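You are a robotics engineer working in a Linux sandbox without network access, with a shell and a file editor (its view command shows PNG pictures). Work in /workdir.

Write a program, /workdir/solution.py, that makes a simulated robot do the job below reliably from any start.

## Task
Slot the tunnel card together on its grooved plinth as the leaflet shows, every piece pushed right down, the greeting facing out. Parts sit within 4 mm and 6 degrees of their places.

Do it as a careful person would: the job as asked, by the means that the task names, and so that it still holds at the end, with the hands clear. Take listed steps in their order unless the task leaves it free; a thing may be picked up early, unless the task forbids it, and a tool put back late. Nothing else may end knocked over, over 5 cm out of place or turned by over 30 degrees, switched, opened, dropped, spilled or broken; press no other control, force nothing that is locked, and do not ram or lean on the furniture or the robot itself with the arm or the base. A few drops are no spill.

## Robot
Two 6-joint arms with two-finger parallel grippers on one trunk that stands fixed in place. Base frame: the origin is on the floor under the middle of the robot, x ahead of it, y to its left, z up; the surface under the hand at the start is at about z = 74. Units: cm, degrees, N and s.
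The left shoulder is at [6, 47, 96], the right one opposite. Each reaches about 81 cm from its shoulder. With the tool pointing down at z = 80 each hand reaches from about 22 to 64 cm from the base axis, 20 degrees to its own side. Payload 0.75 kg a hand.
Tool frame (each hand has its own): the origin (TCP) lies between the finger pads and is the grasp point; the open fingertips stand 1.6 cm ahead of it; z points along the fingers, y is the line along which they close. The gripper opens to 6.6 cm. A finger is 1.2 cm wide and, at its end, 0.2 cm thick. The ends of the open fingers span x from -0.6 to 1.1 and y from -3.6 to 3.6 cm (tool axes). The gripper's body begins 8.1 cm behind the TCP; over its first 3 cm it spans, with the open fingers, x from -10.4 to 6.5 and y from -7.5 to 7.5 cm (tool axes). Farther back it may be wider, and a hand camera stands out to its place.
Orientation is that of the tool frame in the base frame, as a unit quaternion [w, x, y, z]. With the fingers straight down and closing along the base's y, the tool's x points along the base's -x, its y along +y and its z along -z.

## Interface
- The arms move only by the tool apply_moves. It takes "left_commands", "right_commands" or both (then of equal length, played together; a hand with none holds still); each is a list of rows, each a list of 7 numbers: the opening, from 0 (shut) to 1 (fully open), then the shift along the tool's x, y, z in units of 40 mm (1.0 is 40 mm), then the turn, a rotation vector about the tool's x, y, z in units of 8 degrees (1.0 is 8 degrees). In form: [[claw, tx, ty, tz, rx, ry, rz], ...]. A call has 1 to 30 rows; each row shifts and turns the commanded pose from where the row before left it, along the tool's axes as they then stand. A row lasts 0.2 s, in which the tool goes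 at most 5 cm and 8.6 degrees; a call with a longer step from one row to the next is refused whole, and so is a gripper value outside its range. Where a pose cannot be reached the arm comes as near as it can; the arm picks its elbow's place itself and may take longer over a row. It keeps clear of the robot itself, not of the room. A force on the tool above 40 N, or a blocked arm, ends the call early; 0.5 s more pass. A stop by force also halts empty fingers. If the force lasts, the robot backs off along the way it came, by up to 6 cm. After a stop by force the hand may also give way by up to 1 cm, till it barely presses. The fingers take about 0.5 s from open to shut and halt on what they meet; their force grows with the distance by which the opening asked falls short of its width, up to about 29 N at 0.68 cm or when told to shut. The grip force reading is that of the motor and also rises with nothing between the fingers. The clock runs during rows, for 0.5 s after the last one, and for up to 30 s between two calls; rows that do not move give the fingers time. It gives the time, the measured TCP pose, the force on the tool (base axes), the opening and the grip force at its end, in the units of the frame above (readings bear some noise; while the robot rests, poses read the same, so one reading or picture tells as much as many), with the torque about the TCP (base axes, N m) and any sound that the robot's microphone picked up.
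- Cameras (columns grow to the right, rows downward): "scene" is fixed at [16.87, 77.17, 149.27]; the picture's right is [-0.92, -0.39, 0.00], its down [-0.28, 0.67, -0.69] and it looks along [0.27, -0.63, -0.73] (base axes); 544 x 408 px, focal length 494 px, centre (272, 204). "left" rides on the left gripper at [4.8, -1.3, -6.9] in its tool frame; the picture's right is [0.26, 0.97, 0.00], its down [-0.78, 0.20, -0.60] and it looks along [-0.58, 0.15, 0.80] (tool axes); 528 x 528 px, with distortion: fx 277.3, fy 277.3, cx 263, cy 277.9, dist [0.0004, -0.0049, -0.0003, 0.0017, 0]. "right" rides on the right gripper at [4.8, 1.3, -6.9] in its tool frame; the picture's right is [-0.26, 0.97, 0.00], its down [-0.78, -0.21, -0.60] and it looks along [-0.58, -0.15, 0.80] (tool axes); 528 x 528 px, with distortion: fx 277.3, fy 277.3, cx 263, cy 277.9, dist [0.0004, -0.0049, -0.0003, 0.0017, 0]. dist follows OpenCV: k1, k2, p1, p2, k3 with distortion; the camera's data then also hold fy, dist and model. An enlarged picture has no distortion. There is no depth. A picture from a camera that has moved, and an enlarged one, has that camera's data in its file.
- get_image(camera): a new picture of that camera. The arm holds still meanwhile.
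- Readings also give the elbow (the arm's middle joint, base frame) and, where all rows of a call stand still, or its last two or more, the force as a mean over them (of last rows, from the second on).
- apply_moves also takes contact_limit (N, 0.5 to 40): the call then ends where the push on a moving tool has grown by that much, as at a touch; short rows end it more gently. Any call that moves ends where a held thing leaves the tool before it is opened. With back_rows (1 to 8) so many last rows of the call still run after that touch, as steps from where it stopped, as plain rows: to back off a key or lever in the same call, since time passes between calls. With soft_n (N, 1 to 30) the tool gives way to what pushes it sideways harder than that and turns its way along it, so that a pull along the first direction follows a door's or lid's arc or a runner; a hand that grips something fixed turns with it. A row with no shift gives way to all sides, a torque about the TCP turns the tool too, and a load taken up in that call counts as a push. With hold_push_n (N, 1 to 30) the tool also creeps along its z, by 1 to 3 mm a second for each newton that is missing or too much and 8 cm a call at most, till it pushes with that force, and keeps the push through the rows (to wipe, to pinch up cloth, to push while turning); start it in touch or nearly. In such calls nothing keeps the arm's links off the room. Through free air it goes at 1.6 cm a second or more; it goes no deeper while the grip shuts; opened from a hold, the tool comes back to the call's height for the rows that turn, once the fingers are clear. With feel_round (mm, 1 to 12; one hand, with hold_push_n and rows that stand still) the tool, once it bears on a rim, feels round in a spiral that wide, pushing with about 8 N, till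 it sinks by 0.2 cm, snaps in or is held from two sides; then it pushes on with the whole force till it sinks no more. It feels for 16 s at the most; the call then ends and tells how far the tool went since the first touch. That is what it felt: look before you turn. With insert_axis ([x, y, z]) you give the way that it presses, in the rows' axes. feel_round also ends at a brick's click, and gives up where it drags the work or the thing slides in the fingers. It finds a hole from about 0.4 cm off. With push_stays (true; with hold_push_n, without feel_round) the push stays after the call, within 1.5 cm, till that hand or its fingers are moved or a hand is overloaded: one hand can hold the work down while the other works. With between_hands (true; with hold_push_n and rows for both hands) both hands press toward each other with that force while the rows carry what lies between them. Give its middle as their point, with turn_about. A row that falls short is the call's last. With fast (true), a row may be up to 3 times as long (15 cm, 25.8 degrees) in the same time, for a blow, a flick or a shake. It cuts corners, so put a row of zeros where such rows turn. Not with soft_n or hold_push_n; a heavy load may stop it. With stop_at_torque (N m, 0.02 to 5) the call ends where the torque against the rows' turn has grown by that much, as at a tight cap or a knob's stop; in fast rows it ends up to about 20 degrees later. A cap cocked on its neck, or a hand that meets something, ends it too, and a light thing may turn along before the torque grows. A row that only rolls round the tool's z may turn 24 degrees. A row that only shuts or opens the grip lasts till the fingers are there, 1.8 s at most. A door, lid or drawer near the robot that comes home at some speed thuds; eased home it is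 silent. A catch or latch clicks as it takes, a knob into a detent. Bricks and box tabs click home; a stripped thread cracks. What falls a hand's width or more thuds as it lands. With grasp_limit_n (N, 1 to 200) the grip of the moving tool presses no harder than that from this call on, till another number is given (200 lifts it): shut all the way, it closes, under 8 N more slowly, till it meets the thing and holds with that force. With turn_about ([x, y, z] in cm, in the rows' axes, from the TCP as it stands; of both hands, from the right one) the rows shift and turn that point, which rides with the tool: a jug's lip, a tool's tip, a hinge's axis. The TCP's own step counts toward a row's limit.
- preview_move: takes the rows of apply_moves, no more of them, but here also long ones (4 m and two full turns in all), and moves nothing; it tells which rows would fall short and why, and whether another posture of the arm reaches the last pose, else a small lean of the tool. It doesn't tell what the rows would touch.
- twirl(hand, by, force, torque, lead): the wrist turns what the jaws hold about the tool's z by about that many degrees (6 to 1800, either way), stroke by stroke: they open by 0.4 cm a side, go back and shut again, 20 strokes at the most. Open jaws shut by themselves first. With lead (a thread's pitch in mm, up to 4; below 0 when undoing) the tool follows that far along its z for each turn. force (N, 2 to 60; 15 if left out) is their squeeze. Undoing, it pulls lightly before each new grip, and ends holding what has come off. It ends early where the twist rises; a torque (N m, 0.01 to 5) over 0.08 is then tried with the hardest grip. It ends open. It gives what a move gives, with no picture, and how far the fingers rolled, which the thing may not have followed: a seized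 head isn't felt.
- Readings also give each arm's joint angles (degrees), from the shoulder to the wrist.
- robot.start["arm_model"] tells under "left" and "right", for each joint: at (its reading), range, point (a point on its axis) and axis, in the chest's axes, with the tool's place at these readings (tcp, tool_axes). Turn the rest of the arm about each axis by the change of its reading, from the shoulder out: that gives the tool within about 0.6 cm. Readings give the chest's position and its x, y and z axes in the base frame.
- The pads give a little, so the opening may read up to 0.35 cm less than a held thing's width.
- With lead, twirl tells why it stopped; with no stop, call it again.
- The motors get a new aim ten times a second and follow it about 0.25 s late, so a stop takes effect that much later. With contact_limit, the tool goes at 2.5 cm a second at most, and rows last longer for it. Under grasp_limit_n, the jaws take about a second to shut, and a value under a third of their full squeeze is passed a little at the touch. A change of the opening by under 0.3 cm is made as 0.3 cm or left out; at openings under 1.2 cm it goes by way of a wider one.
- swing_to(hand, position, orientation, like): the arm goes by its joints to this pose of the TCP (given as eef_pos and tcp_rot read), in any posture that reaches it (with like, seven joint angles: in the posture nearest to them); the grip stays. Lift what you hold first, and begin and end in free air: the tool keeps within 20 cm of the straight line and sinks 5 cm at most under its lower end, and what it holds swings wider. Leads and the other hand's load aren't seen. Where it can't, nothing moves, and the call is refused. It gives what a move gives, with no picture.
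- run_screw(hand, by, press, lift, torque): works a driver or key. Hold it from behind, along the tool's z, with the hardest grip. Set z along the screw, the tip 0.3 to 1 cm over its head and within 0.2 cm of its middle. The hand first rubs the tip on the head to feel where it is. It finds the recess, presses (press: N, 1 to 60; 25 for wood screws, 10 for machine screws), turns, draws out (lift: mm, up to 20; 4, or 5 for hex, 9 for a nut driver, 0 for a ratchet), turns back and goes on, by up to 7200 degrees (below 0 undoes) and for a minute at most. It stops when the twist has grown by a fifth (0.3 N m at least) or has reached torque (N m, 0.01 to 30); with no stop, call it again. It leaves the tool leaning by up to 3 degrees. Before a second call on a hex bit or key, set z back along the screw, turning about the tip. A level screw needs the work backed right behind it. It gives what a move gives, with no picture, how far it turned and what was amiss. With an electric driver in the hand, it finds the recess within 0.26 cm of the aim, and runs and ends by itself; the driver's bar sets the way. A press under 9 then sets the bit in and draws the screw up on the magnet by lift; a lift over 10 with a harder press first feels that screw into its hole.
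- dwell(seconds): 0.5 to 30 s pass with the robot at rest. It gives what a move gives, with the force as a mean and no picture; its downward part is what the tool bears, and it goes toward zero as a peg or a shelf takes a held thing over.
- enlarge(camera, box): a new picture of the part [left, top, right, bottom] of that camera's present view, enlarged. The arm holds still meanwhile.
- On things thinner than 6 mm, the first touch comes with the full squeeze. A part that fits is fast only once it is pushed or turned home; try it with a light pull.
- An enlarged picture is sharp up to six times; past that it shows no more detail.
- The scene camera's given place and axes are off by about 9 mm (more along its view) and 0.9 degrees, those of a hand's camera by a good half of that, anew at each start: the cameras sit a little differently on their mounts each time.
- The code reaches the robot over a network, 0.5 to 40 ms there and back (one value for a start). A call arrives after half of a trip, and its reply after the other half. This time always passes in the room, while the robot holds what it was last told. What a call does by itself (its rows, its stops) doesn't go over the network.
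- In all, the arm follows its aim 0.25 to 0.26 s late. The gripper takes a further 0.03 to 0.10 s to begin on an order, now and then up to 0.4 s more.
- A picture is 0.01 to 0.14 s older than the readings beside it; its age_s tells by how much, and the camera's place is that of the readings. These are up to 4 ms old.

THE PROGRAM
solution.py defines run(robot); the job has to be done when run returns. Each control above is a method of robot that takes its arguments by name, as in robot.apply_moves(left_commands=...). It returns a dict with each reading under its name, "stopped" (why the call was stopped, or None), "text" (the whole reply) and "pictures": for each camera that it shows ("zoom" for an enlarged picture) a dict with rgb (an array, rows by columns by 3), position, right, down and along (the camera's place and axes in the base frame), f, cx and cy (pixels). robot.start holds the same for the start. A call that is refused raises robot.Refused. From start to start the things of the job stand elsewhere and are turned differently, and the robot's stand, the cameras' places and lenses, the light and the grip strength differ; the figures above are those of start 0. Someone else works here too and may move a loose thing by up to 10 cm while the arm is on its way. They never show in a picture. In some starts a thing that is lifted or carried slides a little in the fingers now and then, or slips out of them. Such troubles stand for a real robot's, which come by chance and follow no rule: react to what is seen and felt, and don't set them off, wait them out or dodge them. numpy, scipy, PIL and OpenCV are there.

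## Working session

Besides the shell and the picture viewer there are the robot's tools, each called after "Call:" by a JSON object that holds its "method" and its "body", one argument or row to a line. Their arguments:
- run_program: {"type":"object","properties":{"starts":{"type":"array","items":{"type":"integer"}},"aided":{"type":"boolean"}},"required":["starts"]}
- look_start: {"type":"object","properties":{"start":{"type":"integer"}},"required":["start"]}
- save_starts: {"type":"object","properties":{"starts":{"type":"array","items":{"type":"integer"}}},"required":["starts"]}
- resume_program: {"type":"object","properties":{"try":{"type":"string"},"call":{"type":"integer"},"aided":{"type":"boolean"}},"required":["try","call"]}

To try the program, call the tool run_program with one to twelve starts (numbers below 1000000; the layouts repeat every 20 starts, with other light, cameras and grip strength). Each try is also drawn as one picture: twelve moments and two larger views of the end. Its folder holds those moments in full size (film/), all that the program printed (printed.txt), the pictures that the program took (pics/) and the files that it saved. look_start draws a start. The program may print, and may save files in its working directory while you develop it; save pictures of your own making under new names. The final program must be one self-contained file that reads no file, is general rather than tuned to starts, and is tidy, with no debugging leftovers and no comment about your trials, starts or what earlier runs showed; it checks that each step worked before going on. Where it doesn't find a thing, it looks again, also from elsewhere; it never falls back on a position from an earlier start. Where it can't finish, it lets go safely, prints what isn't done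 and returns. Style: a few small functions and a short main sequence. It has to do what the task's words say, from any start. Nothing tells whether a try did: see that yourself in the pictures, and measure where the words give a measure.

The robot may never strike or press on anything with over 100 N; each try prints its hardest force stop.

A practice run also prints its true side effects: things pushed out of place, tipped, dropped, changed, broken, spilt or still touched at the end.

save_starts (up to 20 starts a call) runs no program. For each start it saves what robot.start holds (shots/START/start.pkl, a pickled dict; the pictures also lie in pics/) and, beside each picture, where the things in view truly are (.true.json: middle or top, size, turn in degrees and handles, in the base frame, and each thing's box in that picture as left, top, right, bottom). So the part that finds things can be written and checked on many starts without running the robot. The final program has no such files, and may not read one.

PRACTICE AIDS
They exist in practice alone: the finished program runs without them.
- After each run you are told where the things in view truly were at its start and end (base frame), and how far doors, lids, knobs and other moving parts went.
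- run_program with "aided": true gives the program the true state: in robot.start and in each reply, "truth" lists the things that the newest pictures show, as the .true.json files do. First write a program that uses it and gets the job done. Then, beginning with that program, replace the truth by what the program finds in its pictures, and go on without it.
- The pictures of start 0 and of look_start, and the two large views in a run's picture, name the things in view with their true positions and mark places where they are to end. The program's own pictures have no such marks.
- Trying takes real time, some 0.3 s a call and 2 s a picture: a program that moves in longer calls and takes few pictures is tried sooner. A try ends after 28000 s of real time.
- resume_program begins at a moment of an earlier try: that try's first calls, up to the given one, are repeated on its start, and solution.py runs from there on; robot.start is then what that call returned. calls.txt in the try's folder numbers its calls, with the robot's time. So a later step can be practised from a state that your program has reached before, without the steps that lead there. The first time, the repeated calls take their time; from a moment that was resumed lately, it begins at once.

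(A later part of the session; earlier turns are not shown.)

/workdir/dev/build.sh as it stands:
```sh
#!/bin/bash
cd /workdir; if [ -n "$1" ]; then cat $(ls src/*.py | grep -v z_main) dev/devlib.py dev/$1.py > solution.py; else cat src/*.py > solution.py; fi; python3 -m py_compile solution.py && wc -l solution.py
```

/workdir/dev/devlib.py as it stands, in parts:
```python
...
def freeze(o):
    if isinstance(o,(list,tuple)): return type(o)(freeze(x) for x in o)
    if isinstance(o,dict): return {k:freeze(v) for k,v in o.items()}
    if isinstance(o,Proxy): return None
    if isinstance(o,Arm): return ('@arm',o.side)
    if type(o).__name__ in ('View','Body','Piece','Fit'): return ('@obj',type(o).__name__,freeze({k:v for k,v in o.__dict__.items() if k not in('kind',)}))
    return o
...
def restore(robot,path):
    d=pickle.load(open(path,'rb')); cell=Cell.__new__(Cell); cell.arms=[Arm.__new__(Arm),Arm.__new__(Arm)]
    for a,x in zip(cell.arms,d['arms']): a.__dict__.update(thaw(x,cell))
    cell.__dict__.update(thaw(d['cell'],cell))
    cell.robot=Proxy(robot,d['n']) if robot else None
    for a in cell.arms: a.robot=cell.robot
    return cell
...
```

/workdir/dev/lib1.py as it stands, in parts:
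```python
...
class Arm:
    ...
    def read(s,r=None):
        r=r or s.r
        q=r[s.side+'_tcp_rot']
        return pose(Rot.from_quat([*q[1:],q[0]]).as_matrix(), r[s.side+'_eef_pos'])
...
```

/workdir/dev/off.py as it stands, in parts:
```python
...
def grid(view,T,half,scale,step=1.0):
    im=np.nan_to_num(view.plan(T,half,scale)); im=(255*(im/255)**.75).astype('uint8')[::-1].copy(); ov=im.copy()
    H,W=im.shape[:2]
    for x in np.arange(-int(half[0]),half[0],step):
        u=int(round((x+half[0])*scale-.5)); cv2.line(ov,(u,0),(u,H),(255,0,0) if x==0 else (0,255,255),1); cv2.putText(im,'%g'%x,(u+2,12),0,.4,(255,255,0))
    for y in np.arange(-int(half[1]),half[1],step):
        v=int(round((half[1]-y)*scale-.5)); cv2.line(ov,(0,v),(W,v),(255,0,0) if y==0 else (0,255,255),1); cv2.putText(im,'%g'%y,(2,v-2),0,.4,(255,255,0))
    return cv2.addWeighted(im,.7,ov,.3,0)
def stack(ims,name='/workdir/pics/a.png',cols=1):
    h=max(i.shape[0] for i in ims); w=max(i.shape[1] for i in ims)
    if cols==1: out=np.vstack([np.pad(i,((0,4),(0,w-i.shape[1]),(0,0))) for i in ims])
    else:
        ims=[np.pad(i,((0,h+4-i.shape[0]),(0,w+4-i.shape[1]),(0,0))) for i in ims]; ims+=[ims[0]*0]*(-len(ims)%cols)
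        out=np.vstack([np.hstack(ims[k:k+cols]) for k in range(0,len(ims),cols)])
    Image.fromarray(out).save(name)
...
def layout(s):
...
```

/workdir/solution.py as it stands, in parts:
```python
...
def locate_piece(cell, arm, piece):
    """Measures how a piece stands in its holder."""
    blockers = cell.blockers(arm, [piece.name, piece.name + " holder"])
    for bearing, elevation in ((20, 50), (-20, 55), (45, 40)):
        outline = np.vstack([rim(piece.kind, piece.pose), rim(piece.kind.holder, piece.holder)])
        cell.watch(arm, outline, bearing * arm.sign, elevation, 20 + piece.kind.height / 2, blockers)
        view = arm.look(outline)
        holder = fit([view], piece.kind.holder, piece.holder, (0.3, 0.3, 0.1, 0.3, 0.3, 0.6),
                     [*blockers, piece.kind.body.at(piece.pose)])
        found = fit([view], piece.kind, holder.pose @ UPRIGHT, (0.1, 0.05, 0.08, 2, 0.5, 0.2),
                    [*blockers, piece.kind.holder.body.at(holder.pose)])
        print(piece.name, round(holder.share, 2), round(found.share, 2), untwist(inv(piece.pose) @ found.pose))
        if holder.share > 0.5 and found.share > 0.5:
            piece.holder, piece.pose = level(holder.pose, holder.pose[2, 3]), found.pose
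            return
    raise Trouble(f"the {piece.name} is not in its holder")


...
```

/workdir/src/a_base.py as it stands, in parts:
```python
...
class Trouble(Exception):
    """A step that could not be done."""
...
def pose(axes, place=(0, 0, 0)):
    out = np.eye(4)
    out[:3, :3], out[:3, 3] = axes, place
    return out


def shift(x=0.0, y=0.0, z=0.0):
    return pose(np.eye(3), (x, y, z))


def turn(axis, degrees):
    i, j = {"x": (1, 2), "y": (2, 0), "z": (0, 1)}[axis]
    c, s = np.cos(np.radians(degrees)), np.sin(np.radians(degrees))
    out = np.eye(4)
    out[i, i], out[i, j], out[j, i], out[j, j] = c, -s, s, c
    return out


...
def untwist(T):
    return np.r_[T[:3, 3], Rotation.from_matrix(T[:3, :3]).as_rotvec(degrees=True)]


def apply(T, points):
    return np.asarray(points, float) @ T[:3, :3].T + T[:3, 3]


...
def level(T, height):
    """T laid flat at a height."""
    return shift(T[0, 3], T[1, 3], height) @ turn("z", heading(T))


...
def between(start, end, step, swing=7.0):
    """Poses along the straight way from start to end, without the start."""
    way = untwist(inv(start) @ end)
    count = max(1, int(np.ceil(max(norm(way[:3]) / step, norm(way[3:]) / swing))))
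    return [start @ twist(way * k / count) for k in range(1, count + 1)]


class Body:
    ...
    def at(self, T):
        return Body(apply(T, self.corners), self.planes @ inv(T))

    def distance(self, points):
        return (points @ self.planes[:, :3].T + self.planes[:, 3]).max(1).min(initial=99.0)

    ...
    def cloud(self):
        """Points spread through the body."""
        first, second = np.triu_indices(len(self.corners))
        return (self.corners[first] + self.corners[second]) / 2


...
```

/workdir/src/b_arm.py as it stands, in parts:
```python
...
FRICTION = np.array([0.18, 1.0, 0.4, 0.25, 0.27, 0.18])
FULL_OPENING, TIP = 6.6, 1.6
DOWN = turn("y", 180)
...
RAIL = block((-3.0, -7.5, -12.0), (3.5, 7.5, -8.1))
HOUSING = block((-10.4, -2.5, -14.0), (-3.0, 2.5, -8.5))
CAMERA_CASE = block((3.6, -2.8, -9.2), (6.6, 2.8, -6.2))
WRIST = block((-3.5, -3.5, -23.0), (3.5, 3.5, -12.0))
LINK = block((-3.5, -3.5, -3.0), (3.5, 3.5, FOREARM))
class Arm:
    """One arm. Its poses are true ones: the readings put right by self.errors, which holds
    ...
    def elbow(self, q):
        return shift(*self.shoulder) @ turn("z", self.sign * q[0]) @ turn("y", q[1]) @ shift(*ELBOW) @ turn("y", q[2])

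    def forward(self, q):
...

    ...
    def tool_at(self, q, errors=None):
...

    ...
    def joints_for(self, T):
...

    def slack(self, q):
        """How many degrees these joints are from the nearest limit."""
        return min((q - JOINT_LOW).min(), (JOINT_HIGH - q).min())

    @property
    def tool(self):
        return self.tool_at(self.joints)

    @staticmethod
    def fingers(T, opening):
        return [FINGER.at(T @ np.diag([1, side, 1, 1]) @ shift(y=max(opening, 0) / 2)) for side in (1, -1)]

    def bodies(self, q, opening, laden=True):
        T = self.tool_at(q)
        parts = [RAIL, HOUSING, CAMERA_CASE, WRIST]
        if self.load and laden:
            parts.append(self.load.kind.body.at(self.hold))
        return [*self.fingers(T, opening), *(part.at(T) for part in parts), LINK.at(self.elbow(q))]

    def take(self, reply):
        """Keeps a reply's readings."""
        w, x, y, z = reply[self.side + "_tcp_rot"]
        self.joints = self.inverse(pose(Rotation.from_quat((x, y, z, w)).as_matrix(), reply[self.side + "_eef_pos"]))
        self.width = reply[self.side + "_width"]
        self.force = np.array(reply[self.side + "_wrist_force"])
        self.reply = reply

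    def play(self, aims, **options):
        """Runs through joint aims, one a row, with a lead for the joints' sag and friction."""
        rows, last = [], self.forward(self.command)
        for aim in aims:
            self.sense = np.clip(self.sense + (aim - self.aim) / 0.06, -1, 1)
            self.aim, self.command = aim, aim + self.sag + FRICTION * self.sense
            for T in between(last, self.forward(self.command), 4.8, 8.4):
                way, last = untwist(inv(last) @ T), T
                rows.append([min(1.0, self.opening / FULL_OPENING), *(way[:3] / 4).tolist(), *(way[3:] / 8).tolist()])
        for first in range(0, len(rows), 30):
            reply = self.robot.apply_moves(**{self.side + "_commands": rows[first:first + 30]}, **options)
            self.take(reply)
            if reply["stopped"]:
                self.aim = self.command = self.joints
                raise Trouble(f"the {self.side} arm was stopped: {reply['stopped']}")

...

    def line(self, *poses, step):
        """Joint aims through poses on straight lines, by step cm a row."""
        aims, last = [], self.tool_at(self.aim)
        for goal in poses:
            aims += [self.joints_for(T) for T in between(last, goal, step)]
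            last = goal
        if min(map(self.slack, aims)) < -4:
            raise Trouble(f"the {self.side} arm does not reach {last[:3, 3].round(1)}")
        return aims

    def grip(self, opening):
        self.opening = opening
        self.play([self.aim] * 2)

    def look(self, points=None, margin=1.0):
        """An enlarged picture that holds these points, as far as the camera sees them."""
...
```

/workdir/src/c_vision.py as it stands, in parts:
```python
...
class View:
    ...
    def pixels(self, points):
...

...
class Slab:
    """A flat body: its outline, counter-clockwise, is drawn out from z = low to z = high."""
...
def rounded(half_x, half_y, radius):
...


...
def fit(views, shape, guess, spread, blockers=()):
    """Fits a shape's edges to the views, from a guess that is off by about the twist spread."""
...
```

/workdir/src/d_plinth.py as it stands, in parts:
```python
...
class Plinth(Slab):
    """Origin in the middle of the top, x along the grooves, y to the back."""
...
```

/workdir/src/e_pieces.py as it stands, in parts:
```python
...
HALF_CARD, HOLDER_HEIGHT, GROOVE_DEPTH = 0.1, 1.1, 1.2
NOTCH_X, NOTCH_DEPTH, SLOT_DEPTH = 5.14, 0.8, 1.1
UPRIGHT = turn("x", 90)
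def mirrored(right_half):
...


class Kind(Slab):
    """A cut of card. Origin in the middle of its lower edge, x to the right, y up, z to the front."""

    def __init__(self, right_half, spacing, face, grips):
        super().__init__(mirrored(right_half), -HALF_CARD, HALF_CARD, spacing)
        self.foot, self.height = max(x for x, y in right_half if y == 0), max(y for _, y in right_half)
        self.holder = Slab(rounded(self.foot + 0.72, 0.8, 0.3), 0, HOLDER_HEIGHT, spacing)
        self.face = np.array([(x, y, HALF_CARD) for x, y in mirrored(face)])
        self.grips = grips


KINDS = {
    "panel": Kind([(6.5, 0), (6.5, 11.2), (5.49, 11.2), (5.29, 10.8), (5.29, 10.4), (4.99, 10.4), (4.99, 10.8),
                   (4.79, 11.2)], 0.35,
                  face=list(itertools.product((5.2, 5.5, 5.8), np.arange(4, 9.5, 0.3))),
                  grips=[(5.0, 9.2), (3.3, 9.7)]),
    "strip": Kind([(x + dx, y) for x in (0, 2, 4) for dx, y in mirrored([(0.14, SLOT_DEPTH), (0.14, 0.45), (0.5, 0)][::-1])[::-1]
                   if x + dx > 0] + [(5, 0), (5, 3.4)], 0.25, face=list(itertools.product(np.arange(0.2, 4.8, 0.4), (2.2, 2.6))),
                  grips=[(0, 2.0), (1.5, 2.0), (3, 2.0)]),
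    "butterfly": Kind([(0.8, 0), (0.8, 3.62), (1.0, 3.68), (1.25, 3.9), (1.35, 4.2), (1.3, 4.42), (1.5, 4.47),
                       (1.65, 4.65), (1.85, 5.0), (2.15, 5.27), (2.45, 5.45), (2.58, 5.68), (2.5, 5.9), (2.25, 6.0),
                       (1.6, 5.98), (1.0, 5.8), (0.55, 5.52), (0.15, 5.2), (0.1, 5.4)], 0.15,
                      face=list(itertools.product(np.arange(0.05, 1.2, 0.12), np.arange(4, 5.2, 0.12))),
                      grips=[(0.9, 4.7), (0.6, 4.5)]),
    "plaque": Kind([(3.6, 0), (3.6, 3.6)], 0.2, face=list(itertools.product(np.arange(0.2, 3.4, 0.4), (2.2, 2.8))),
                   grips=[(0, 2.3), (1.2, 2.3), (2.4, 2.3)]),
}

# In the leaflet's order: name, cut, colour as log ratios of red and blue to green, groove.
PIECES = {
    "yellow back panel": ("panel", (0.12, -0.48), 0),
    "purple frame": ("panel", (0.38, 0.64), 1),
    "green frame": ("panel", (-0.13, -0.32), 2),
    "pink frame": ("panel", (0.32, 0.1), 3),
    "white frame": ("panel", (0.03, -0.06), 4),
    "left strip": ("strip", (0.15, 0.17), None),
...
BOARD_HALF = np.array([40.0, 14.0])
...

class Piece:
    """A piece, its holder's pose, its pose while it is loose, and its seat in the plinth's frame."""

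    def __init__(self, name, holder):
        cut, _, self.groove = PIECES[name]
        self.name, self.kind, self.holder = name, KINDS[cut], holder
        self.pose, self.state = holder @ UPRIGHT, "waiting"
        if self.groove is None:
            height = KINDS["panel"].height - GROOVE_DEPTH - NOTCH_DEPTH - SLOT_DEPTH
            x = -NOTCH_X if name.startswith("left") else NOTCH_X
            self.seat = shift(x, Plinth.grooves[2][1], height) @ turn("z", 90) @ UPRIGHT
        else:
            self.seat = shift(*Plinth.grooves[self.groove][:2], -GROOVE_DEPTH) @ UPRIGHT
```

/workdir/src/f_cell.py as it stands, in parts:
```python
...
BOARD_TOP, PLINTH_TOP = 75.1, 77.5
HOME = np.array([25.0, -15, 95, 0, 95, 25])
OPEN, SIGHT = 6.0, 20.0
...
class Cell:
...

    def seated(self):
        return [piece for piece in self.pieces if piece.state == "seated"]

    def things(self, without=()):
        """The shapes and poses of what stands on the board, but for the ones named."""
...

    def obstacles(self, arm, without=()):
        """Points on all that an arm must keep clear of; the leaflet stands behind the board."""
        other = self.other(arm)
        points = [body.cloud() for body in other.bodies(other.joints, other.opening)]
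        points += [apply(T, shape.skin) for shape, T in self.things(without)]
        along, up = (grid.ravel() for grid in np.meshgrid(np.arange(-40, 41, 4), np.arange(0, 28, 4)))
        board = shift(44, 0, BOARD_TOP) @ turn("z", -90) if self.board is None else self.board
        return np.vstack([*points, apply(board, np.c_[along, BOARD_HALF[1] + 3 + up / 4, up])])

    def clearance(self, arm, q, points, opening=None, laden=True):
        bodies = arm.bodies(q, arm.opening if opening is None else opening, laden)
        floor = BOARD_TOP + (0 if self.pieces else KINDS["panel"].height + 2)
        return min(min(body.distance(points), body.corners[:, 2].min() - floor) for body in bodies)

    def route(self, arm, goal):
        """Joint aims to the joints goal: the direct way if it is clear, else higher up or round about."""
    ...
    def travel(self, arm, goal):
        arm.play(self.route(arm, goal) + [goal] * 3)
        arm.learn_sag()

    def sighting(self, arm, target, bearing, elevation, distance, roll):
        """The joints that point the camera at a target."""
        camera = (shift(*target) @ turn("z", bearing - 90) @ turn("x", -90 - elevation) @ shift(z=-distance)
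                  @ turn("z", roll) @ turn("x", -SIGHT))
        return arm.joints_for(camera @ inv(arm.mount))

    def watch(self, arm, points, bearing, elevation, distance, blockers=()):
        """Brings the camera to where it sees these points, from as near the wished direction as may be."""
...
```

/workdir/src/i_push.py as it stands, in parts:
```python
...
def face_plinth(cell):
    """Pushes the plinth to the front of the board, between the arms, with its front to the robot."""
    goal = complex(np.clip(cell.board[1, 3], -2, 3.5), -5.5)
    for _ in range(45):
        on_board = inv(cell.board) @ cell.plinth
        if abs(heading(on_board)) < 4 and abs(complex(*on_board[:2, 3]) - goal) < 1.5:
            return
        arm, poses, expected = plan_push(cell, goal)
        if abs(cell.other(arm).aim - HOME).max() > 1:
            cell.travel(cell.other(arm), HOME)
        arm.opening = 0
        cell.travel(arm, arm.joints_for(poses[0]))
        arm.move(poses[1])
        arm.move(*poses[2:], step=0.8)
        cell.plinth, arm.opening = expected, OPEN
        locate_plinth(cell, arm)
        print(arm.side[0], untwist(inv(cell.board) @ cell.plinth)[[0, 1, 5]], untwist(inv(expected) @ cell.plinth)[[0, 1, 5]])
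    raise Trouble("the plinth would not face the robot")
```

```bash
cd /workdir && cat > dev/t11.py <<'EOF'
exec(open('/workdir/dev/off.py').read())
cell=restore(None,'runs/022_start9/ck_strip.pkl'); arm,obs=cell.arms; p=arm.load
for r in (arm.reply,obs.reply): print(r['time'],r['left_eef_pos'],r['left_joint angles'],r['left_width'])
print(arm.forward(arm.joints)[:3,3],arm.forward(arm.command)[:3,3],arm.forward(arm.aim)[:3,3])
EOF
python3 dev/t11.py; tail -8 runs/022_start9/calls.txt | cut -c1-200
```

```text
556.0 [26.13, 3.57, 98.66] [60.4, 11.3, 0.0, 92.7, 13.9, 56.2, -33.3] 0.13
566.0 [26.05, 3.63, 98.38] [60.4, 11.4, 0.0, 93.0, 13.9, 56.2, -33.3] 0.13
[26.15  3.65 98.67] [26.03  3.49 97.97] [25.9   3.5  98.85]
265 548.0 s apply_moves
266 549.1 s apply_moves
267 550.9 s apply_moves
268 556.0 s apply_moves
269 556.0 s enlarge
270 563.7 s apply_moves
271 566.0 s apply_moves
272 566.0 s enlarge
```

```bash
cd /workdir && python3 - <<'EOF'
s=open('src/b_arm.py').read()
old=s[s.index("    def play("):s.index("    def line(")]
new='''    def play(self, aims, rest=0):
        """Runs through joint aims, one a row, with a lead for the joints' sag and friction.
        After rest more rows it takes the lead for friction off, under which the joints would creep on."""
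        commands = []
        for aim in aims + aims[-1:] * rest:
            self.sense = np.clip(self.sense + (aim - self.aim) / 0.06, -1, 1)
            self.aim = aim
            commands.append(aim + self.sag + FRICTION * self.sense)
        if rest:
            self.sense, commands[-1] = np.zeros(6), self.aim + self.sag
        rows, last = [], self.forward(self.command)
        for self.command in commands:
            for T in between(last, self.forward(self.command), 4.8, 8.4):
                way, last = untwist(inv(last) @ T), T
                rows.append([min(1.0, self.opening / FULL_OPENING), *(way[:3] / 4).tolist(), *(way[3:] / 8).tolist()])
        for first in range(0, len(rows), 30):
            reply = self.robot.apply_moves(**{self.side + "_commands": rows[first:first + 30]})
            self.take(reply)
            if reply["stopped"]:
                self.aim = self.command = self.joints
                raise Trouble(f"the {self.side} arm was stopped: {reply['stopped']}")

    def learn_sag(self, share=0.4):
        self.sag = self.sag + share * np.clip(self.aim - self.joints, -1, 1)

    def move(self, *poses, step=1.5, rest=0):
        self.play(self.line(*poses, step=step), rest)

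    def settle(self, T, onward=None, point=(0, 0, TIP)):
        """Brings a point of the tool to where T has it, ready to go on toward the pose onward."""
        q = self.joints_for(T)
        way = q - self.aim if onward is None else self.joints_for(onward) - q
        run_up = np.sign(way) * (0.3, 0.3, 0.35, 0.5, 0.5, 0.5)
        for _ in range(5):
            self.play([q - run_up * k for k in (1, 1, 0.67, 0.33, 0)])
            if norm(apply(self.tool, point) - apply(T, point)) < 0.1:
                break
            self.learn_sag(0.7)

'''
s=s.replace(old,new)
s=s.replace("        self.play([self.aim] * 2)\n","        self.play([self.aim], rest=1)\n")
open('src/b_arm.py','w').write(s)
s=open('src/f_cell.py').read()
s=s.replace("arm.play(self.route(arm, goal) + [goal] * 3)","arm.play(self.route(arm, goal) + [goal], rest=3)")
s=s.replace('''    def sighting(''','''    def park(self, arm):
        arm.opening = arm.opening if arm.load else OPEN
        if abs(arm.aim - HOME).max() > 1:
            self.travel(arm, HOME)

    def sighting(''')
open('src/f_cell.py','w').write(s)
s=open('src/i_push.py').read()
s=s.replace('''        if abs(cell.other(arm).aim - HOME).max() > 1:
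            cell.travel(cell.other(arm), HOME)
''','''        cell.park(cell.other(arm))
''')
open('src/i_push.py','w').write(s)

s=open('src/e_pieces.py').read()
old=s[s.index("class Kind("):s.index("# In the leaflet's order")]
new='''class Kind(Slab):
    """A cut of card. Origin in the middle of its lower edge, x to the right, y up, z to the front.
    face: where its colour is read; grips: fingertip places and the hand's tilts there, best first;
    tip: the angle at which it is set on one corner to find its groove."""

    def __init__(self, right_half, spacing, face, grips, tip=0):
        super().__init__(mirrored(right_half), -HALF_CARD, HALF_CARD, spacing)
        self.foot, self.height = max(x for x, y in right_half if y == 0), max(y for _, y in right_half)
        self.holder = Slab(rounded(self.foot + 0.72, 0.8, 0.3), 0, HOLDER_HEIGHT, spacing)
        self.face = np.array([(x, y, HALF_CARD) for x, y in mirrored(list(itertools.product(*face)))])
        self.grips, self.tip = grips, tip


def comb():
    slot = [(0.14, SLOT_DEPTH), (0.14, 0.45), (0.5, 0)]
    return slot + [(x + dx, y) for x in (2, 4) for dx, y in [(-a, b) for a, b in slot[::-1]] + slot] + [(5, 0), (5, 3.4)]


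KINDS = {
    "panel": Kind([(6.5, 0), (6.5, 11.2), (5.49, 11.2), (5.29, 10.8), (5.29, 10.4), (4.99, 10.4), (4.99, 10.8),
                   (4.79, 11.2)], 0.35, face=((5.2, 5.5, 5.8), np.arange(4, 9.5, 0.3)),
                  grips=[(5.1, 9.8, tilt) for tilt in (45, 55, 35, 65, 25)], tip=4),
    "strip": Kind(comb(), 0.25, face=(np.arange(0.2, 4.8, 0.4), (2.2, 2.6)),
                  grips=[(x, 2.3, tilt) for x in (-0.6, 1.4) for tilt in (20, 10, 30, 40)] + [(3.6, 2.2, 50)]),
    "butterfly": Kind([(0.8, 0), (0.8, 3.62), (1.0, 3.68), (1.25, 3.9), (1.35, 4.2), (1.3, 4.42), (1.5, 4.47),
                       (1.65, 4.65), (1.85, 5.0), (2.15, 5.27), (2.45, 5.45), (2.58, 5.68), (2.5, 5.9), (2.25, 6.0),
                       (1.6, 5.98), (1.0, 5.8), (0.55, 5.52), (0.15, 5.2), (0.1, 5.4)], 0.15,
                      face=(np.arange(0.05, 1.2, 0.12), np.arange(4, 5.2, 0.12)),
                      grips=[(0.9, 4.8, tilt) for tilt in (45, 55, 35, 62)], tip=10),
    "plaque": Kind([(3.6, 0), (3.6, 3.6)], 0.2, face=(np.arange(0.2, 3.4, 0.4), (2.2, 2.8)),
                   grips=[(x, 2.55, tilt) for tilt in (0, 5, 10, 15, 20) for x in (-1, 0, 1)] + [(2.5, 2.4, 50)],
                   tip=5),
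}

'''
s=s.replace(old,new)
old=s[s.index("class Piece:"):]
new='''class Piece:
    """A piece, its holder's pose, its pose while it stands loose, and its seat in the plinth's frame."""

    def __init__(self, name, holder):
        cut, _, self.groove = PIECES[name]
        self.name, self.kind, self.holder = name, KINDS[cut], holder
        self.pose, self.state = holder @ UPRIGHT, "loose"
        if self.groove is None:
            height = KINDS["panel"].height - GROOVE_DEPTH - NOTCH_DEPTH - SLOT_DEPTH
            place = shift(-NOTCH_X if name.startswith("left") else NOTCH_X, Plinth.grooves[2][1], height)
            self.seats = [place @ turn("z", angle) @ UPRIGHT for angle in (90, -90)]
            self.depth = NOTCH_DEPTH + SLOT_DEPTH
        else:
            self.seats = [shift(*Plinth.grooves[self.groove][:2], -GROOVE_DEPTH) @ UPRIGHT]
            self.depth = GROOVE_DEPTH
        self.seat = self.seats[0]

    def tipped(self, side, inward, back, height, tip, lean=0.0):
        """The piece's pose in its seat's frame, tipped onto its lower corner on one side. That corner
        lies inward from the groove's end, back from its middle and at a height over its mouth."""
        corner = shift(x=side * self.kind.foot)
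        return (shift(-side * inward, self.depth + height, -back) @ corner
                @ turn("x", lean) @ turn("z", -side * tip) @ inv(corner))
'''
s=s.replace(old,new)
open('src/e_pieces.py','w').write(s)
EOF
cat > src/j_pick.py <<'EOF'


# ---------------------------------------------------------------- choosing how to hold a piece

APPROACH, PICK_OPENING, RELEASE_OPENING = 3.0, 1.6, 0.75
LEAST_ROOM = 0.15


@dataclass
class Grasp:
    arm: Arm
    tool: np.ndarray          # the tool's pose in the piece's frame
    cost: float
    seat: np.ndarray = None   # for putting down: the seat, the corner that goes first,
    side: int = 0             # and how far above its seat the piece has to be let go
    short: float = 0.0


def grasps(cell, piece):
    """Every way to hold a piece: either arm, either side of it, the camera to either side."""
    for (rank, (x, y, tilt)), side, camera in itertools.product(enumerate(piece.kind.grips), (1, -1), (1, -1)):
        axes = np.array([(camera, 0, 0), (0, 0, camera), (0, -1, 0)], float).T
        tool = shift(side * x, y) @ turn("z", -side * tilt) @ pose(axes) @ shift(z=-TIP)
        for arm in cell.arms:
            yield Grasp(arm, tool, 0.02 * rank + 0.1 * (camera != side))


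def strain(cell, arm, poses, points, opening):
    """How tight these poses are, for the joints and for room; infinite if they cannot be taken."""
    joints = [arm.joints_for(T) for T in poses]
    slack = min(map(arm.slack, joints))
    if slack < 2:
        return np.inf
    room = min(cell.clearance(arm, q, points, opening, laden=False) for q in joints)
    return np.inf if room < LEAST_ROOM else max(0, 0.7 - room) + max(0, 10 - slack) / 20


def takings(cell, piece):
    """The grasps with which a piece can be taken from where it stands."""
    points = cell.fixtures([piece.name])
    for grasp in grasps(cell, piece):
        T = piece.pose @ grasp.tool
        grasp.cost += strain(cell, grasp.arm, [T, T @ shift(z=-APPROACH), shift(z=3) @ T], points, RELEASE_OPENING)
        if grasp.cost < np.inf:
            yield grasp


def puttings(cell, piece, choice):
    """The ways in which a piece can be seated with these grasps."""
    points = cell.fixtures([piece.name])
    for grasp, seat, side in itertools.product(choice, piece.seats, (1, -1) if piece.kind.tip else (0,)):
        lever = abs(side * piece.kind.foot - apply(grasp.tool, (0, 0, TIP))[0])
        if lever > 5 or (piece.kind.foot < 1 and lever > 1):
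            continue
        for short in (0, 0.6):
            last = shift(y=short) @ grasp.tool
            poses = [last, last @ shift(z=-APPROACH),
                     *(piece.tipped(side, 0.4, 0.2, height, piece.kind.tip) @ grasp.tool for height in (-0.5, 1.5))]
            cost = strain(cell, grasp.arm, [cell.plinth @ seat @ T for T in poses], points, RELEASE_OPENING)
            if cost < np.inf:
                yield Grasp(grasp.arm, grasp.tool, grasp.cost + cost + short + 0.03 * lever, seat, side, short)


def meeting(cell, giving, taking):
    """A pose in the air at which a piece can pass from one grasp to the other, or None."""
    points, best = cell.fixtures(), (0.3, None)
    for x, y, z, tilt in itertools.product((32, 26, 38), (0, 8, -8), (92, 97), (0, 20, -20)):
        T = shift(x, y, z) @ turn("z", -90) @ UPRIGHT @ turn("z", tilt)
        cost = 0
        for one, other in ((giving, taking), (taking, giving)):
            hand = [body.cloud() for body in other.arm.bodies(other.arm.joints_for(T @ other.tool), PICK_OPENING, False)]
            cost += strain(cell, one.arm, [T @ one.tool, T @ one.tool @ shift(z=-APPROACH)],
                           np.vstack([points, *hand]), PICK_OPENING)
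        if cost == 0:
            return T
        best = min(best, (cost, T), key=lambda option: option[0])
    return best[1]


def plan(cell, piece):
    """How to take a piece, how to put it down, and where it changes hands if it has to."""
    holder = cell.holder_of(piece)
    takes = [Grasp(holder, inv(holder.hold), 0.0)] if holder else list(takings(cell, piece))
    options = [(put.cost, put, put) for put in puttings(cell, piece, takes)]
    if min((cost for cost, *_ in options), default=np.inf) > 1.5:
        puts = list(puttings(cell, piece, grasps(cell, piece)))
        options += [(take.cost + put.cost + 1.5, take, put) for take in takes for put in puts
                    if take.arm is not put.arm and hands_apart(take, put)]
    for _, take, put in sorted(options, key=lambda option: option[0])[:12]:
        place = None if take is put else meeting(cell, take, put)
        if take is put or place is not None:
            return take, put, place
    return None


def hands_apart(one, other):
    hands = [Arm.hand(grasp.tool, PICK_OPENING) for grasp in (one, other)]
    return all(body.distance(np.vstack([part.cloud() for part in b])) > 0.6 for a, b in (hands, hands[::-1]) for body in a)


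# ---------------------------------------------------------------- taking a piece

def rim(shape, T):
    return apply(T, shape.rim[::2, :3])


def locate_piece(cell, arm, piece):
    """Measures how a piece stands in its holder."""
    blockers = cell.blockers(arm, [piece.name, piece.name + " holder"])
    for bearing, elevation in ((20, 50), (-20, 55), (45, 40)):
        outline = np.vstack([rim(piece.kind, piece.pose), rim(piece.kind.holder, piece.holder)])
        cell.watch(arm, outline, bearing * arm.sign, elevation, 20 + piece.kind.height / 2, blockers)
        view = arm.look(outline)
        holder = fit([view], piece.kind.holder, piece.holder, (0.3, 0.3, 0.1, 0.3, 0.3, 0.6),
                     [*blockers, piece.kind.body.at(piece.pose)])
        found = fit([view], piece.kind, holder.pose @ UPRIGHT, (0.1, 0.05, 0.08, 2, 0.5, 0.2),
                    [*blockers, piece.kind.holder.body.at(holder.pose)])
        print(piece.name, round(holder.share, 2), round(found.share, 2))
        if holder.share > 0.5 and found.share > 0.5:
            piece.holder, piece.pose = level(holder.pose, holder.pose[2, 3]), found.pose
            return
    raise Trouble(f"the {piece.name} is not in its holder")


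def close_on(cell, grasp, piece, T):
    """Shuts a hand on a piece that has the pose T."""
    arm = grasp.arm
    arm.opening = PICK_OPENING
    cell.travel(arm, arm.joints_for(T @ grasp.tool @ shift(z=-APPROACH)))
    arm.move(T @ grasp.tool @ shift(z=-0.3), step=0.8)
    arm.settle(T @ grasp.tool, T @ grasp.tool @ shift(z=1))
    arm.grip(0)
    x, y, _, _, _, angle = untwist(inv(T) @ arm.tool @ inv(grasp.tool))
    print('closed', untwist(inv(T @ grasp.tool) @ arm.tool), arm.width)
    arm.load, arm.hold, piece.state = piece, inv(shift(x, y) @ turn("z", angle) @ grasp.tool), "held"


def let_go(arm, opening):
    arm.grip(opening)
    arm.load = arm.hold = None
    arm.move(arm.tool @ shift(z=-APPROACH - 1), step=1.0)


def pick(cell, grasp, piece):
    close_on(cell, grasp, piece, piece.pose)
    grasp.arm.move(piece.pose @ shift(y=HOLDER_HEIGHT + 1.6) @ grasp.tool, step=0.5)


def hand_over(cell, giver, grasp, place):
    piece = giver.load
    cell.travel(giver, giver.joints_for(place @ inv(giver.hold)))
    close_on(cell, grasp, piece, giver.tool @ giver.hold)
    let_go(giver, PICK_OPENING)
EOF
python3 - <<'EOF'
s=open('/workdir/src/b_arm.py').read()
old=s[s.index("    def bodies("):s.index("    def take(")]
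new='''    @staticmethod
    def hand(T, opening):
        return Arm.fingers(T, opening) + [part.at(T) for part in (RAIL, HOUSING, CAMERA_CASE, WRIST)]

    def bodies(self, q, opening, laden=True):
        T = self.tool_at(q)
        load = [self.load.kind.body.at(T @ self.hold)] if self.load and laden else []
        return [*self.hand(T, opening), LINK.at(self.elbow(q)), *load]

'''
s=s.replace(old,new); open('/workdir/src/b_arm.py','w').write(s)
s=open('/workdir/src/f_cell.py').read()
old=s[s.index("    def obstacles("):s.index("    def clearance(")]
new='''    def fixtures(self, without=()):
        """Points on what stands on the board and on the leaflet behind it."""
        along, up = (grid.ravel() for grid in np.meshgrid(np.arange(-40, 41, 4), np.arange(0, 28, 4)))
        board = shift(44, 0, BOARD_TOP) @ turn("z", -90) if self.board is None else self.board
        return np.vstack([apply(board, np.c_[along, BOARD_HALF[1] + 3 + up / 4, up]),
                          *(apply(T, shape.skin) for shape, T in self.things(without))])

    def obstacles(self, arm, without=()):
        """Points on all that an arm must keep clear of."""
        other = self.other(arm)
        return np.vstack([self.fixtures(without), *(body.cloud() for body in other.bodies(other.joints, other.opening))])

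'''
s=s.replace(old,new)
s=s.replace('''    def seated(self):''','''    def holder_of(self, piece):
        return next((arm for arm in self.arms if arm.load is piece), None)

    def seated(self):''')
open('/workdir/src/f_cell.py','w').write(s)
EOF
cat > dev/t9.py <<'EOF'
exec(open('/workdir/dev/off.py').read())
def desc(g):
    t=apply(g.tool,(0,0,TIP)); return f"{g.arm.side[0]}{t[0]:+.1f}/{np.degrees(np.arctan2(-g.tool[0,2],-g.tool[1,2])):+.0f}{'c' if g.tool[0,0]>0 else 'h'}"
for s in range(20):
    cell=layout(s); cell.plinth=cell.board@shift(np.clip(cell.board[1,3],-2,3.5),-5.5,2.4); row=[]; t0=time.time()
    for p in cell.pieces:
        r=plan(cell,p)
        if r is None: row.append('NONE')
        else:
            a,b,H=r; row.append((desc(a)+'>' if H is not None else '')+desc(b)+('S' if b.short else '')+f" {b.cost:.1f}"); p.seat=b.seat
        p.state='seated'
    print(s,' | '.join(row),round(time.time()-t0))
EOF
python3 dev/t9.py
```

```text
0 l-5.1/-45h 0.0 | r+5.1/+65c 0.3 | l-5.1/-45h 0.3 | r+5.1/+65c 0.3 | l-5.1/-45h 0.3 | l-0.6/+10c 0.4 | l-0.6/+10c 0.4 | r+0.9/+45c>l-0.9/-55c 0.2 | r+0.9/+55c 0.0 | r-1.0/+10h 1.2 6
1 l-5.1/-45h 0.0 | r+5.1/+65c 0.3 | l-5.1/-45h 0.3 | r+5.1/+65c 0.3 | l-5.1/-45h 0.3 | l+0.6/-10h 0.4 | l-0.6/+10c 0.5 | r+0.9/+45c>l-0.9/-55c 0.2 | r+0.9/+55c 0.0 | r+1.0/-0hS 1.2 6
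2 l-5.1/-45h 0.0 | r+5.1/+65c 0.3 | l-5.1/-45h 0.3 | r+5.1/+65c 0.3 | l-5.1/-45h 0.3 | l+0.6/-10h 0.4 | l-0.6/+10c 0.4 | r+0.9/+45c>l-0.9/-55c 0.2 | r+0.9/+55c 0.1 | r+1.0/-0hS 1.2 5
3 l-5.1/-45h 0.0 | r+5.1/+65c 0.3 | l-5.1/-45h 0.3 | r+5.1/+65c 0.3 | l-5.1/-45h 0.3 | l-0.6/+10c 0.4 | l-0.6/+10c 0.4 | r+0.9/+45c>l-0.9/-55c 0.2 | r+0.9/+55c 0.0 | NONE 9
4 l-5.1/-45h 0.0 | r+5.1/+65c 0.3 | l-5.1/-45h 0.3 | r+5.1/+65c 0.3 | l-5.1/-45h 0.3 | l-0.6/+10c 0.5 | l-0.6/+30cS 0.8 | r+0.9/+45c>l-0.9/-62h 0.1 | r+0.9/+55c 0.0 | r-1.0/+10h 1.0 5
5 l-5.1/-45h 0.0 | r+5.1/+65c 0.3 | l-5.1/-45h 0.3 | r+5.1/+65c 0.3 | l-5.1/-45h 0.3 | l-0.6/+10c 0.4 | l+0.6/-20hS 0.6 | r+0.9/+45c>l-0.9/-55h 0.1 | r+0.9/+55c 0.0 | r-1.0/+10h 1.0 5
6 l-5.1/-45h 0.0 | r+5.1/+65c 0.3 | l-5.1/-45h 0.3 | r+5.1/+65c 0.3 | l-5.1/-45h 0.3 | l-0.6/+10c 0.4 | l-0.6/+10c 0.4 | r+0.9/+45c>l-0.9/-55c 0.2 | r+0.9/+55c 0.0 | r-1.0/+10h 1.0 5
7 l-5.1/-45h 0.0 | r+5.1/+65c 0.3 | l-5.1/-45h 0.3 | r+5.1/+65c 0.3 | l-5.1/-45h 0.3 | l-0.6/+10c 0.4 | l-0.6/+10c 0.4 | r+0.9/+45c>l-0.9/-55c 0.2 | r+0.9/+55c 0.0 | NONE 8
8 l-5.1/-45h 0.0 | r+5.1/+65c 0.3 | l-5.1/-45h 0.3 | r+5.1/+65c 0.3 | l-5.1/-45h 0.3 | l+0.6/-10h 0.4 | l+0.6/-10h 0.4 | r+0.9/+45c>l-0.9/-55c 0.2 | r+0.9/+55c 0.0 | r+1.0/-0hS 1.4 6
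9 l-5.1/-45h 0.0 | r+5.1/+65c 0.3 | l-5.1/-45h 0.3 | r+5.1/+65c 0.3 | l-5.1/-45h 0.3 | l-0.6/+10c 0.4 | l+1.4/+10c 0.6 | r+0.9/+45c>l-0.9/-55c 0.2 | r+0.9/+55h 0.1 | r-1.0/+10h 0.9 5
10 l-5.1/-45h 0.0 | r+5.1/+65c 0.3 | l-5.1/-45h 0.3 | r+5.1/+65c 0.3 | l-5.1/-45h 0.3 | l-0.6/+10c 0.4 | l-0.6/+10c 0.4 | r+0.9/+45c>l-0.9/-55c 0.2 | r+0.9/+55c 0.0 | NONE 8
11 l-5.1/-45h 0.0 | r+5.1/+65c 0.3 | l-5.1/-45h 0.3 | r+5.1/+65c 0.3 | l-5.1/-45h 0.3 | l-0.6/+10c 0.4 | l-0.6/+10c 0.5 | r+0.9/+45c>l-0.9/-62h 0.1 | r+0.9/+55c 0.0 | NONE 6
12 l-5.1/-45h 0.0 | r+5.1/+65c 0.3 | l-5.1/-45h 0.3 | r+5.1/+65c 0.3 | l-5.1/-45h 0.3 | l-0.6/+10c 0.4 | l+0.6/-10h 0.4 | r+0.9/+45c>l-0.9/-55c 0.2 | r+0.9/+55c 0.1 | r-1.0/+10h 1.0 6
13 l-5.1/-45h 0.0 | r+5.1/+65c 0.3 | l-5.1/-45h 0.3 | r+5.1/+65c 0.3 | l-5.1/-45h 0.3 | l-0.6/+10c 0.5 | l+0.6/-40hS 0.8 | r+0.9/+45c>l-0.9/-62h 0.1 | r+0.9/+55c 0.0 | r+1.0/-0hS 1.2 5
14 l-5.1/-45h 0.0 | r+5.1/+65c 0.3 | l-5.1/-45h 0.3 | r+5.1/+65c 0.3 | l-5.1/-45h 0.3 | l-0.6/+10c 0.4 | l-1.4/-10h 0.6 | r+0.9/+45c>l-0.9/-55c 0.2 | r+0.9/+55h 0.1 | r-1.0/+10h 0.9 6
15 l-5.1/-45h 0.0 | r+5.1/+65c 0.3 | l-5.1/-45h 0.3 | r+5.1/+65c 0.3 | l-5.1/-45h 0.3 | l-0.6/+10c 0.4 | l-0.6/+10c 0.4 | r+0.9/+45c>l-0.9/-55c 0.2 | r+0.9/+55c 0.0 | NONE 9
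16 l-5.1/-45h 0.0 | r+5.1/+65c 0.3 | l-5.1/-45h 0.3 | r+5.1/+65c 0.3 | l-5.1/-45h 0.3 | l-0.6/+10c 0.4 | l+0.6/-30hS 0.8 | r+0.9/+45c>l-0.9/-55h 0.1 | r+0.9/+55c 0.0 | r-1.0/+10h 0.9 6
17 l-5.1/-45h 0.0 | r+5.1/+65c 0.3 | l-5.1/-45h 0.3 | r+5.1/+65c 0.3 | l-5.1/-45h 0.3 | l-0.6/+10c 0.4 | l-0.6/+20cS 0.6 | r+0.9/+45c>l-0.9/-55h 0.1 | r+0.9/+55c 0.0 | r-1.0/+10h 1.0 5
18 l-5.1/-45h 0.0 | r+5.1/+65c 0.3 | l-5.1/-45h 0.3 | r+5.1/+65c 0.3 | l-5.1/-45h 0.3 | l-0.6/+10c 0.4 | l+0.6/-10h 0.5 | r+0.9/+45c>l-0.9/-55h 0.1 | r+0.9/+55c 0.0 | r-1.0/+10h 1.0 5
19 l-5.1/-45h 0.0 | r+5.1/+65c 0.3 | l-5.1/-45h 0.3 | r+5.1/+65c 0.3 | l-5.1/-45h 0.3 | l-0.6/+10c 0.4 | l-0.6/+10c 0.4 | r+0.9/+45c>l-0.9/-55c 0.2 | r+0.9/+55c 0.0 | NONE 9
```

```bash
cd /workdir && cat > dev/x7.py <<'EOF'
def run(robot):
    cell=restore(robot,'/workdir/runs/021_start9/ck_five.pkl')
    for p in cell.pieces:
        if p.state=='waiting': p.state='loose'
    arm,obs=cell.arms; arm.opening=.2; out=[]
    for k,yaw in enumerate((0,90,180,-90)):
        T=shift(30,16,96)@turn('z',yaw-20)@DOWN
        q=arm.joints_for(T); print(q,arm.slack(q))
        if arm.slack(q)<0: continue
        cell.travel(arm,q)
        pts=np.vstack([b.corners for b in Arm.hand(arm.tool,.2)[:5]])
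        if k==0: cell.watch(obs,pts,70,10,27)
        v=obs.look(pts,0); out.append((arm.tool,v))
    pickle.dump(freeze(out),open('hand.pkl','wb'))
EOF
dev/build.sh x7
```

```text
1261 solution.py
```

Call:
{"method": "resume_program", "body": {
  "try": "021_start9",
  "call": 260
}}

```text
start 9: the program ran to its end; ended at 572 s after 11 calls; force stops 0; side effects: none; picture: runs/023_start9/film.png
truly, at the start (base frame, cm): grooved plinth middle [38.0, 2.9, 76.3], turned -90.0 degrees; yellow back panel middle [47.0, 34.8, 80.7], turned -90.0 degrees; purple frame middle [37.3, -28.9, 80.7], turned -90.0 degrees; green frame middle [27.7, 34.7, 80.7], turned -90.0 degrees; pink frame middle [46.8, -28.8, 80.7], turned -90.0 degrees; white frame middle [37.2, 34.7, 80.7], turned -90.0 degrees; slotted strip middle [42.0, 19.7, 76.8], turned -90.0 degrees; slotted strip middle [32.5, 19.7, 76.8], turned -90.0 degrees; orange card butterfly middle [28.1, -26.1, 78.1], turned -90.0 degrees; blue card butterfly middle [28.0, -14.1, 78.1], turned -90.0 degrees; greeting plaque middle [40.0, -13.9, 76.9], turned -90.0 degrees; grey project board middle [37.0, 2.9, 75.1], turned -90.0 degrees; tunnel card leaflet middle [65.1, 3.2, 87.3], turned -85.0 degrees
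truly, at the end (base frame, cm): grooved plinth middle [31.6, 0.3, 76.3], turned -92.0 degrees; yellow back panel middle [37.4, 0.2, 81.9], turned -92.0 degrees; purple frame middle [35.4, 0.2, 81.9], turned -92.0 degrees; green frame middle [33.4, 0.3, 81.9], turned -92.0 degrees; pink frame middle [31.5, 0.4, 81.9], turned -92.0 degrees; white frame middle [29.3, 0.3, 81.9], turned -92.0 degrees; slotted strip middle [42.0, 19.7, 76.8], turned -90.0 degrees; slotted strip middle [32.5, 19.7, 76.8], turned -90.0 degrees; orange card butterfly middle [28.1, -26.1, 78.1], turned -90.0 degrees; blue card butterfly middle [28.0, -14.1, 78.1], turned -90.0 degrees; grey project board middle [37.0, 2.9, 75.1], turned -90.0 degrees; tunnel card leaflet middle [65.1, 3.2, 87.3], turned -85.0 degrees
[52.38  8.89 98.24 -0.75 73.85 36.7 ] 47.154815311252165
[ 52.38   8.89  98.24  -0.75  73.85 126.7 ] 41.29566461955291
[  52.38    8.89   98.24   -0.75   73.85 -143.3 ] 24.704335380447077
[ 52.38   8.89  98.24  -0.75  73.85 -53.3 ] 47.154815311252165
```

```bash
cd /workdir && cat > dev/t12.py <<'EOF'
exec(open('/workdir/dev/off.py').read())
ims=[]
for T,v in load('runs/023_start9/hand.pkl'):
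    im=(255*(v.rgb/255)**.45).astype('uint8'); k=1.4; im=cv2.resize(im,None,fx=k,fy=k)
    for b,c in zip((RAIL,HOUSING,CAMERA_CASE),((255,0,0),(0,255,0),(0,128,255))):
        P=(v.pixels(apply(T,b.corners))+.5)*k
        for i in range(8):
            for j in (1,2,4):
                if not i&j: cv2.line(im,tuple(map(int,P[i])),tuple(map(int,P[i|j])),c,1)
    ims.append(im); print(apply(inv(T),v.camera[:3,3]))
stack(ims,cols=2)
EOF
python3 dev/t12.py
```

```text
[ -1.24 -26.16 -11.2 ]
[ 26.45  -1.11 -10.9 ]
[  0.9   26.51 -10.7 ]
[-26.54   1.3  -10.69]
```

View /workdir/pics/a.png

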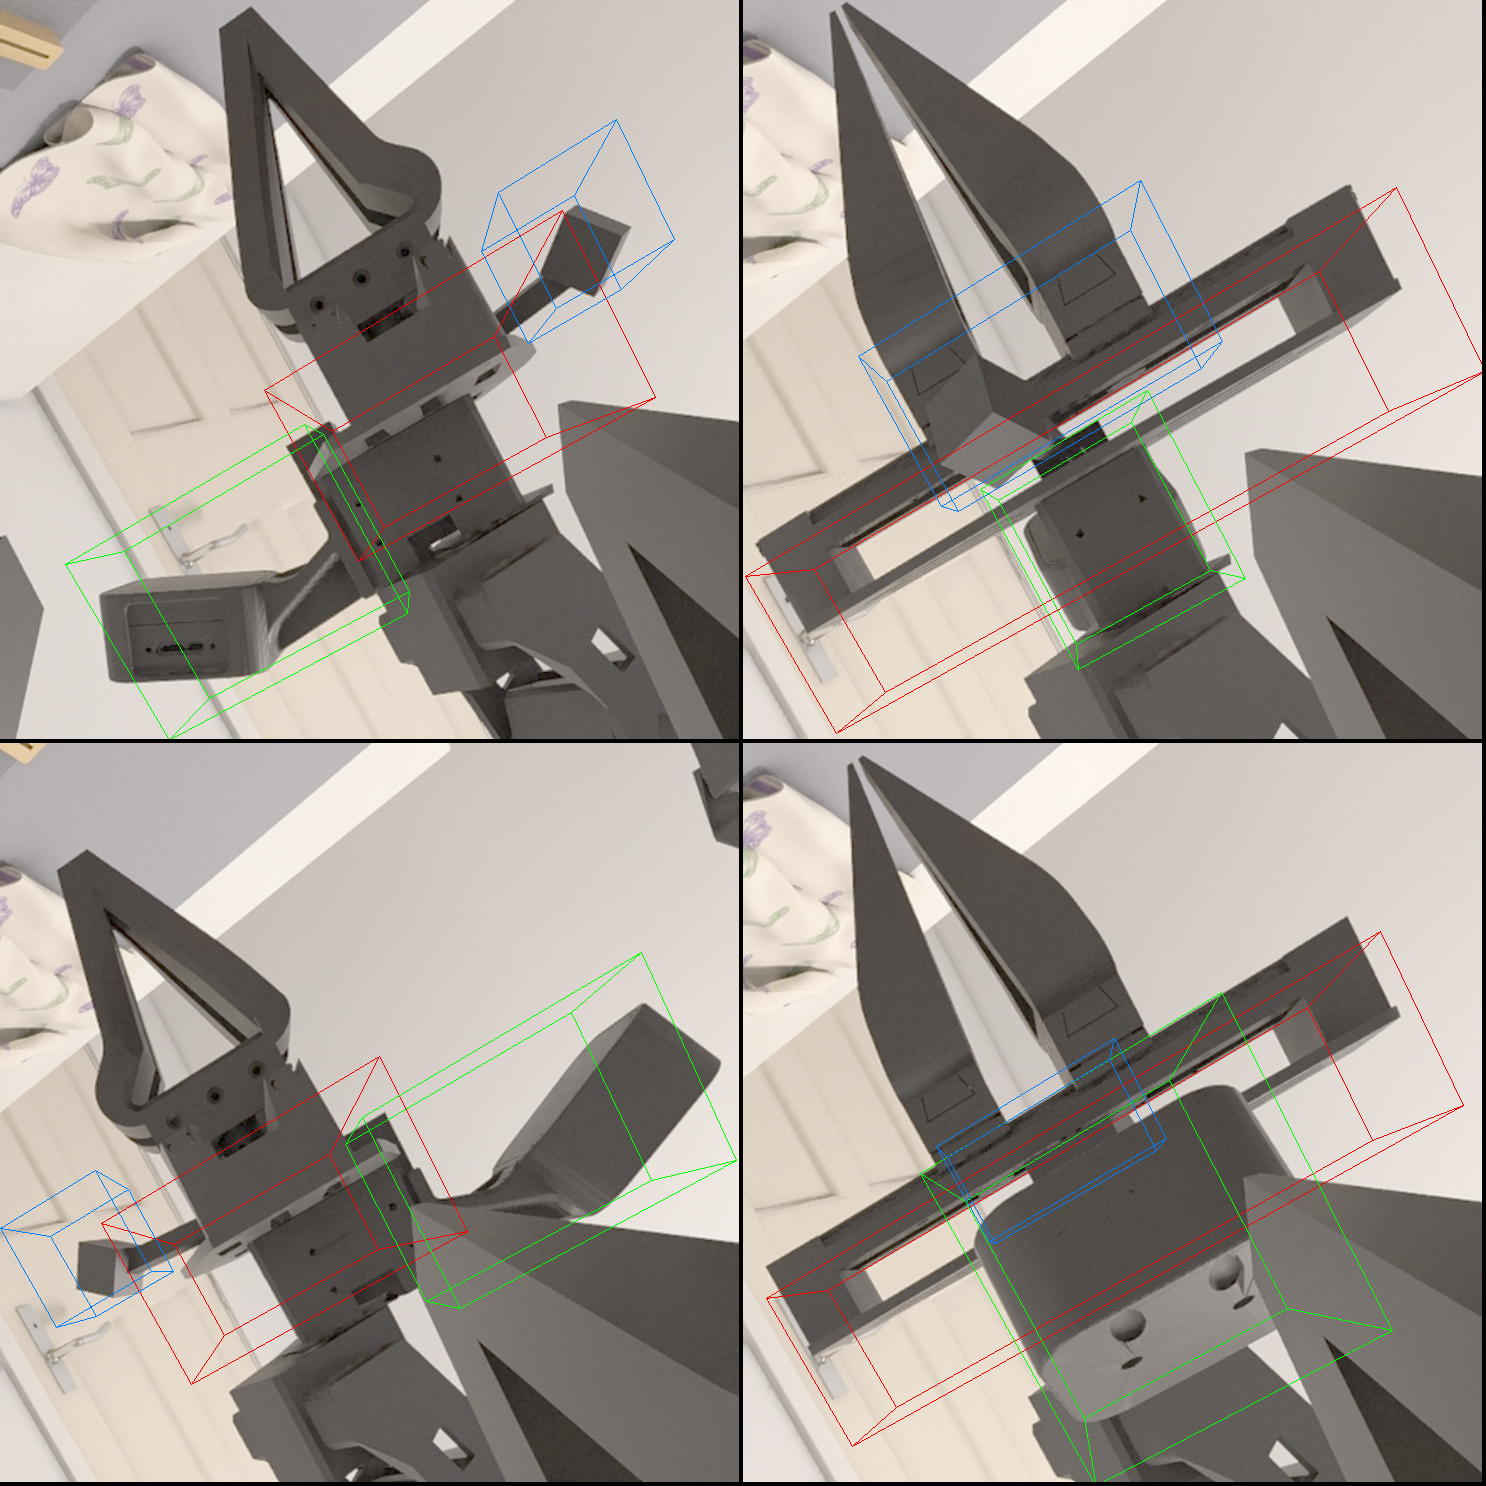

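```bash
cd /workdir && cat > dev/t12.py <<'EOF'
exec(open('/workdir/dev/off.py').read())
L=load('runs/023_start9/hand.pkl'); ims=[]
for T,v in L: v.rgb=255*(v.rgb/255)**.55
T,v=L[0]
ims.append(grid(v,T@shift(0,-7.5,-9)@turn('x',90),(5,3.5),50))
ims.append(grid(v,T@shift(-3,-2,-10)@turn('x',90),(10,6),30))
T,v=L[1]
ims.append(grid(v,T@shift(5.3,0,-8)@turn('z',90)@turn('x',90),(5,3.5),50))
T,v=L[3]
ims.append(grid(v,T@shift(-1.5,0,-5)@turn('z',-90)@turn('x',90),(9,7),28))
stack(ims,cols=2)
EOF
python3 dev/t12.py
```

```text
(no output)
```

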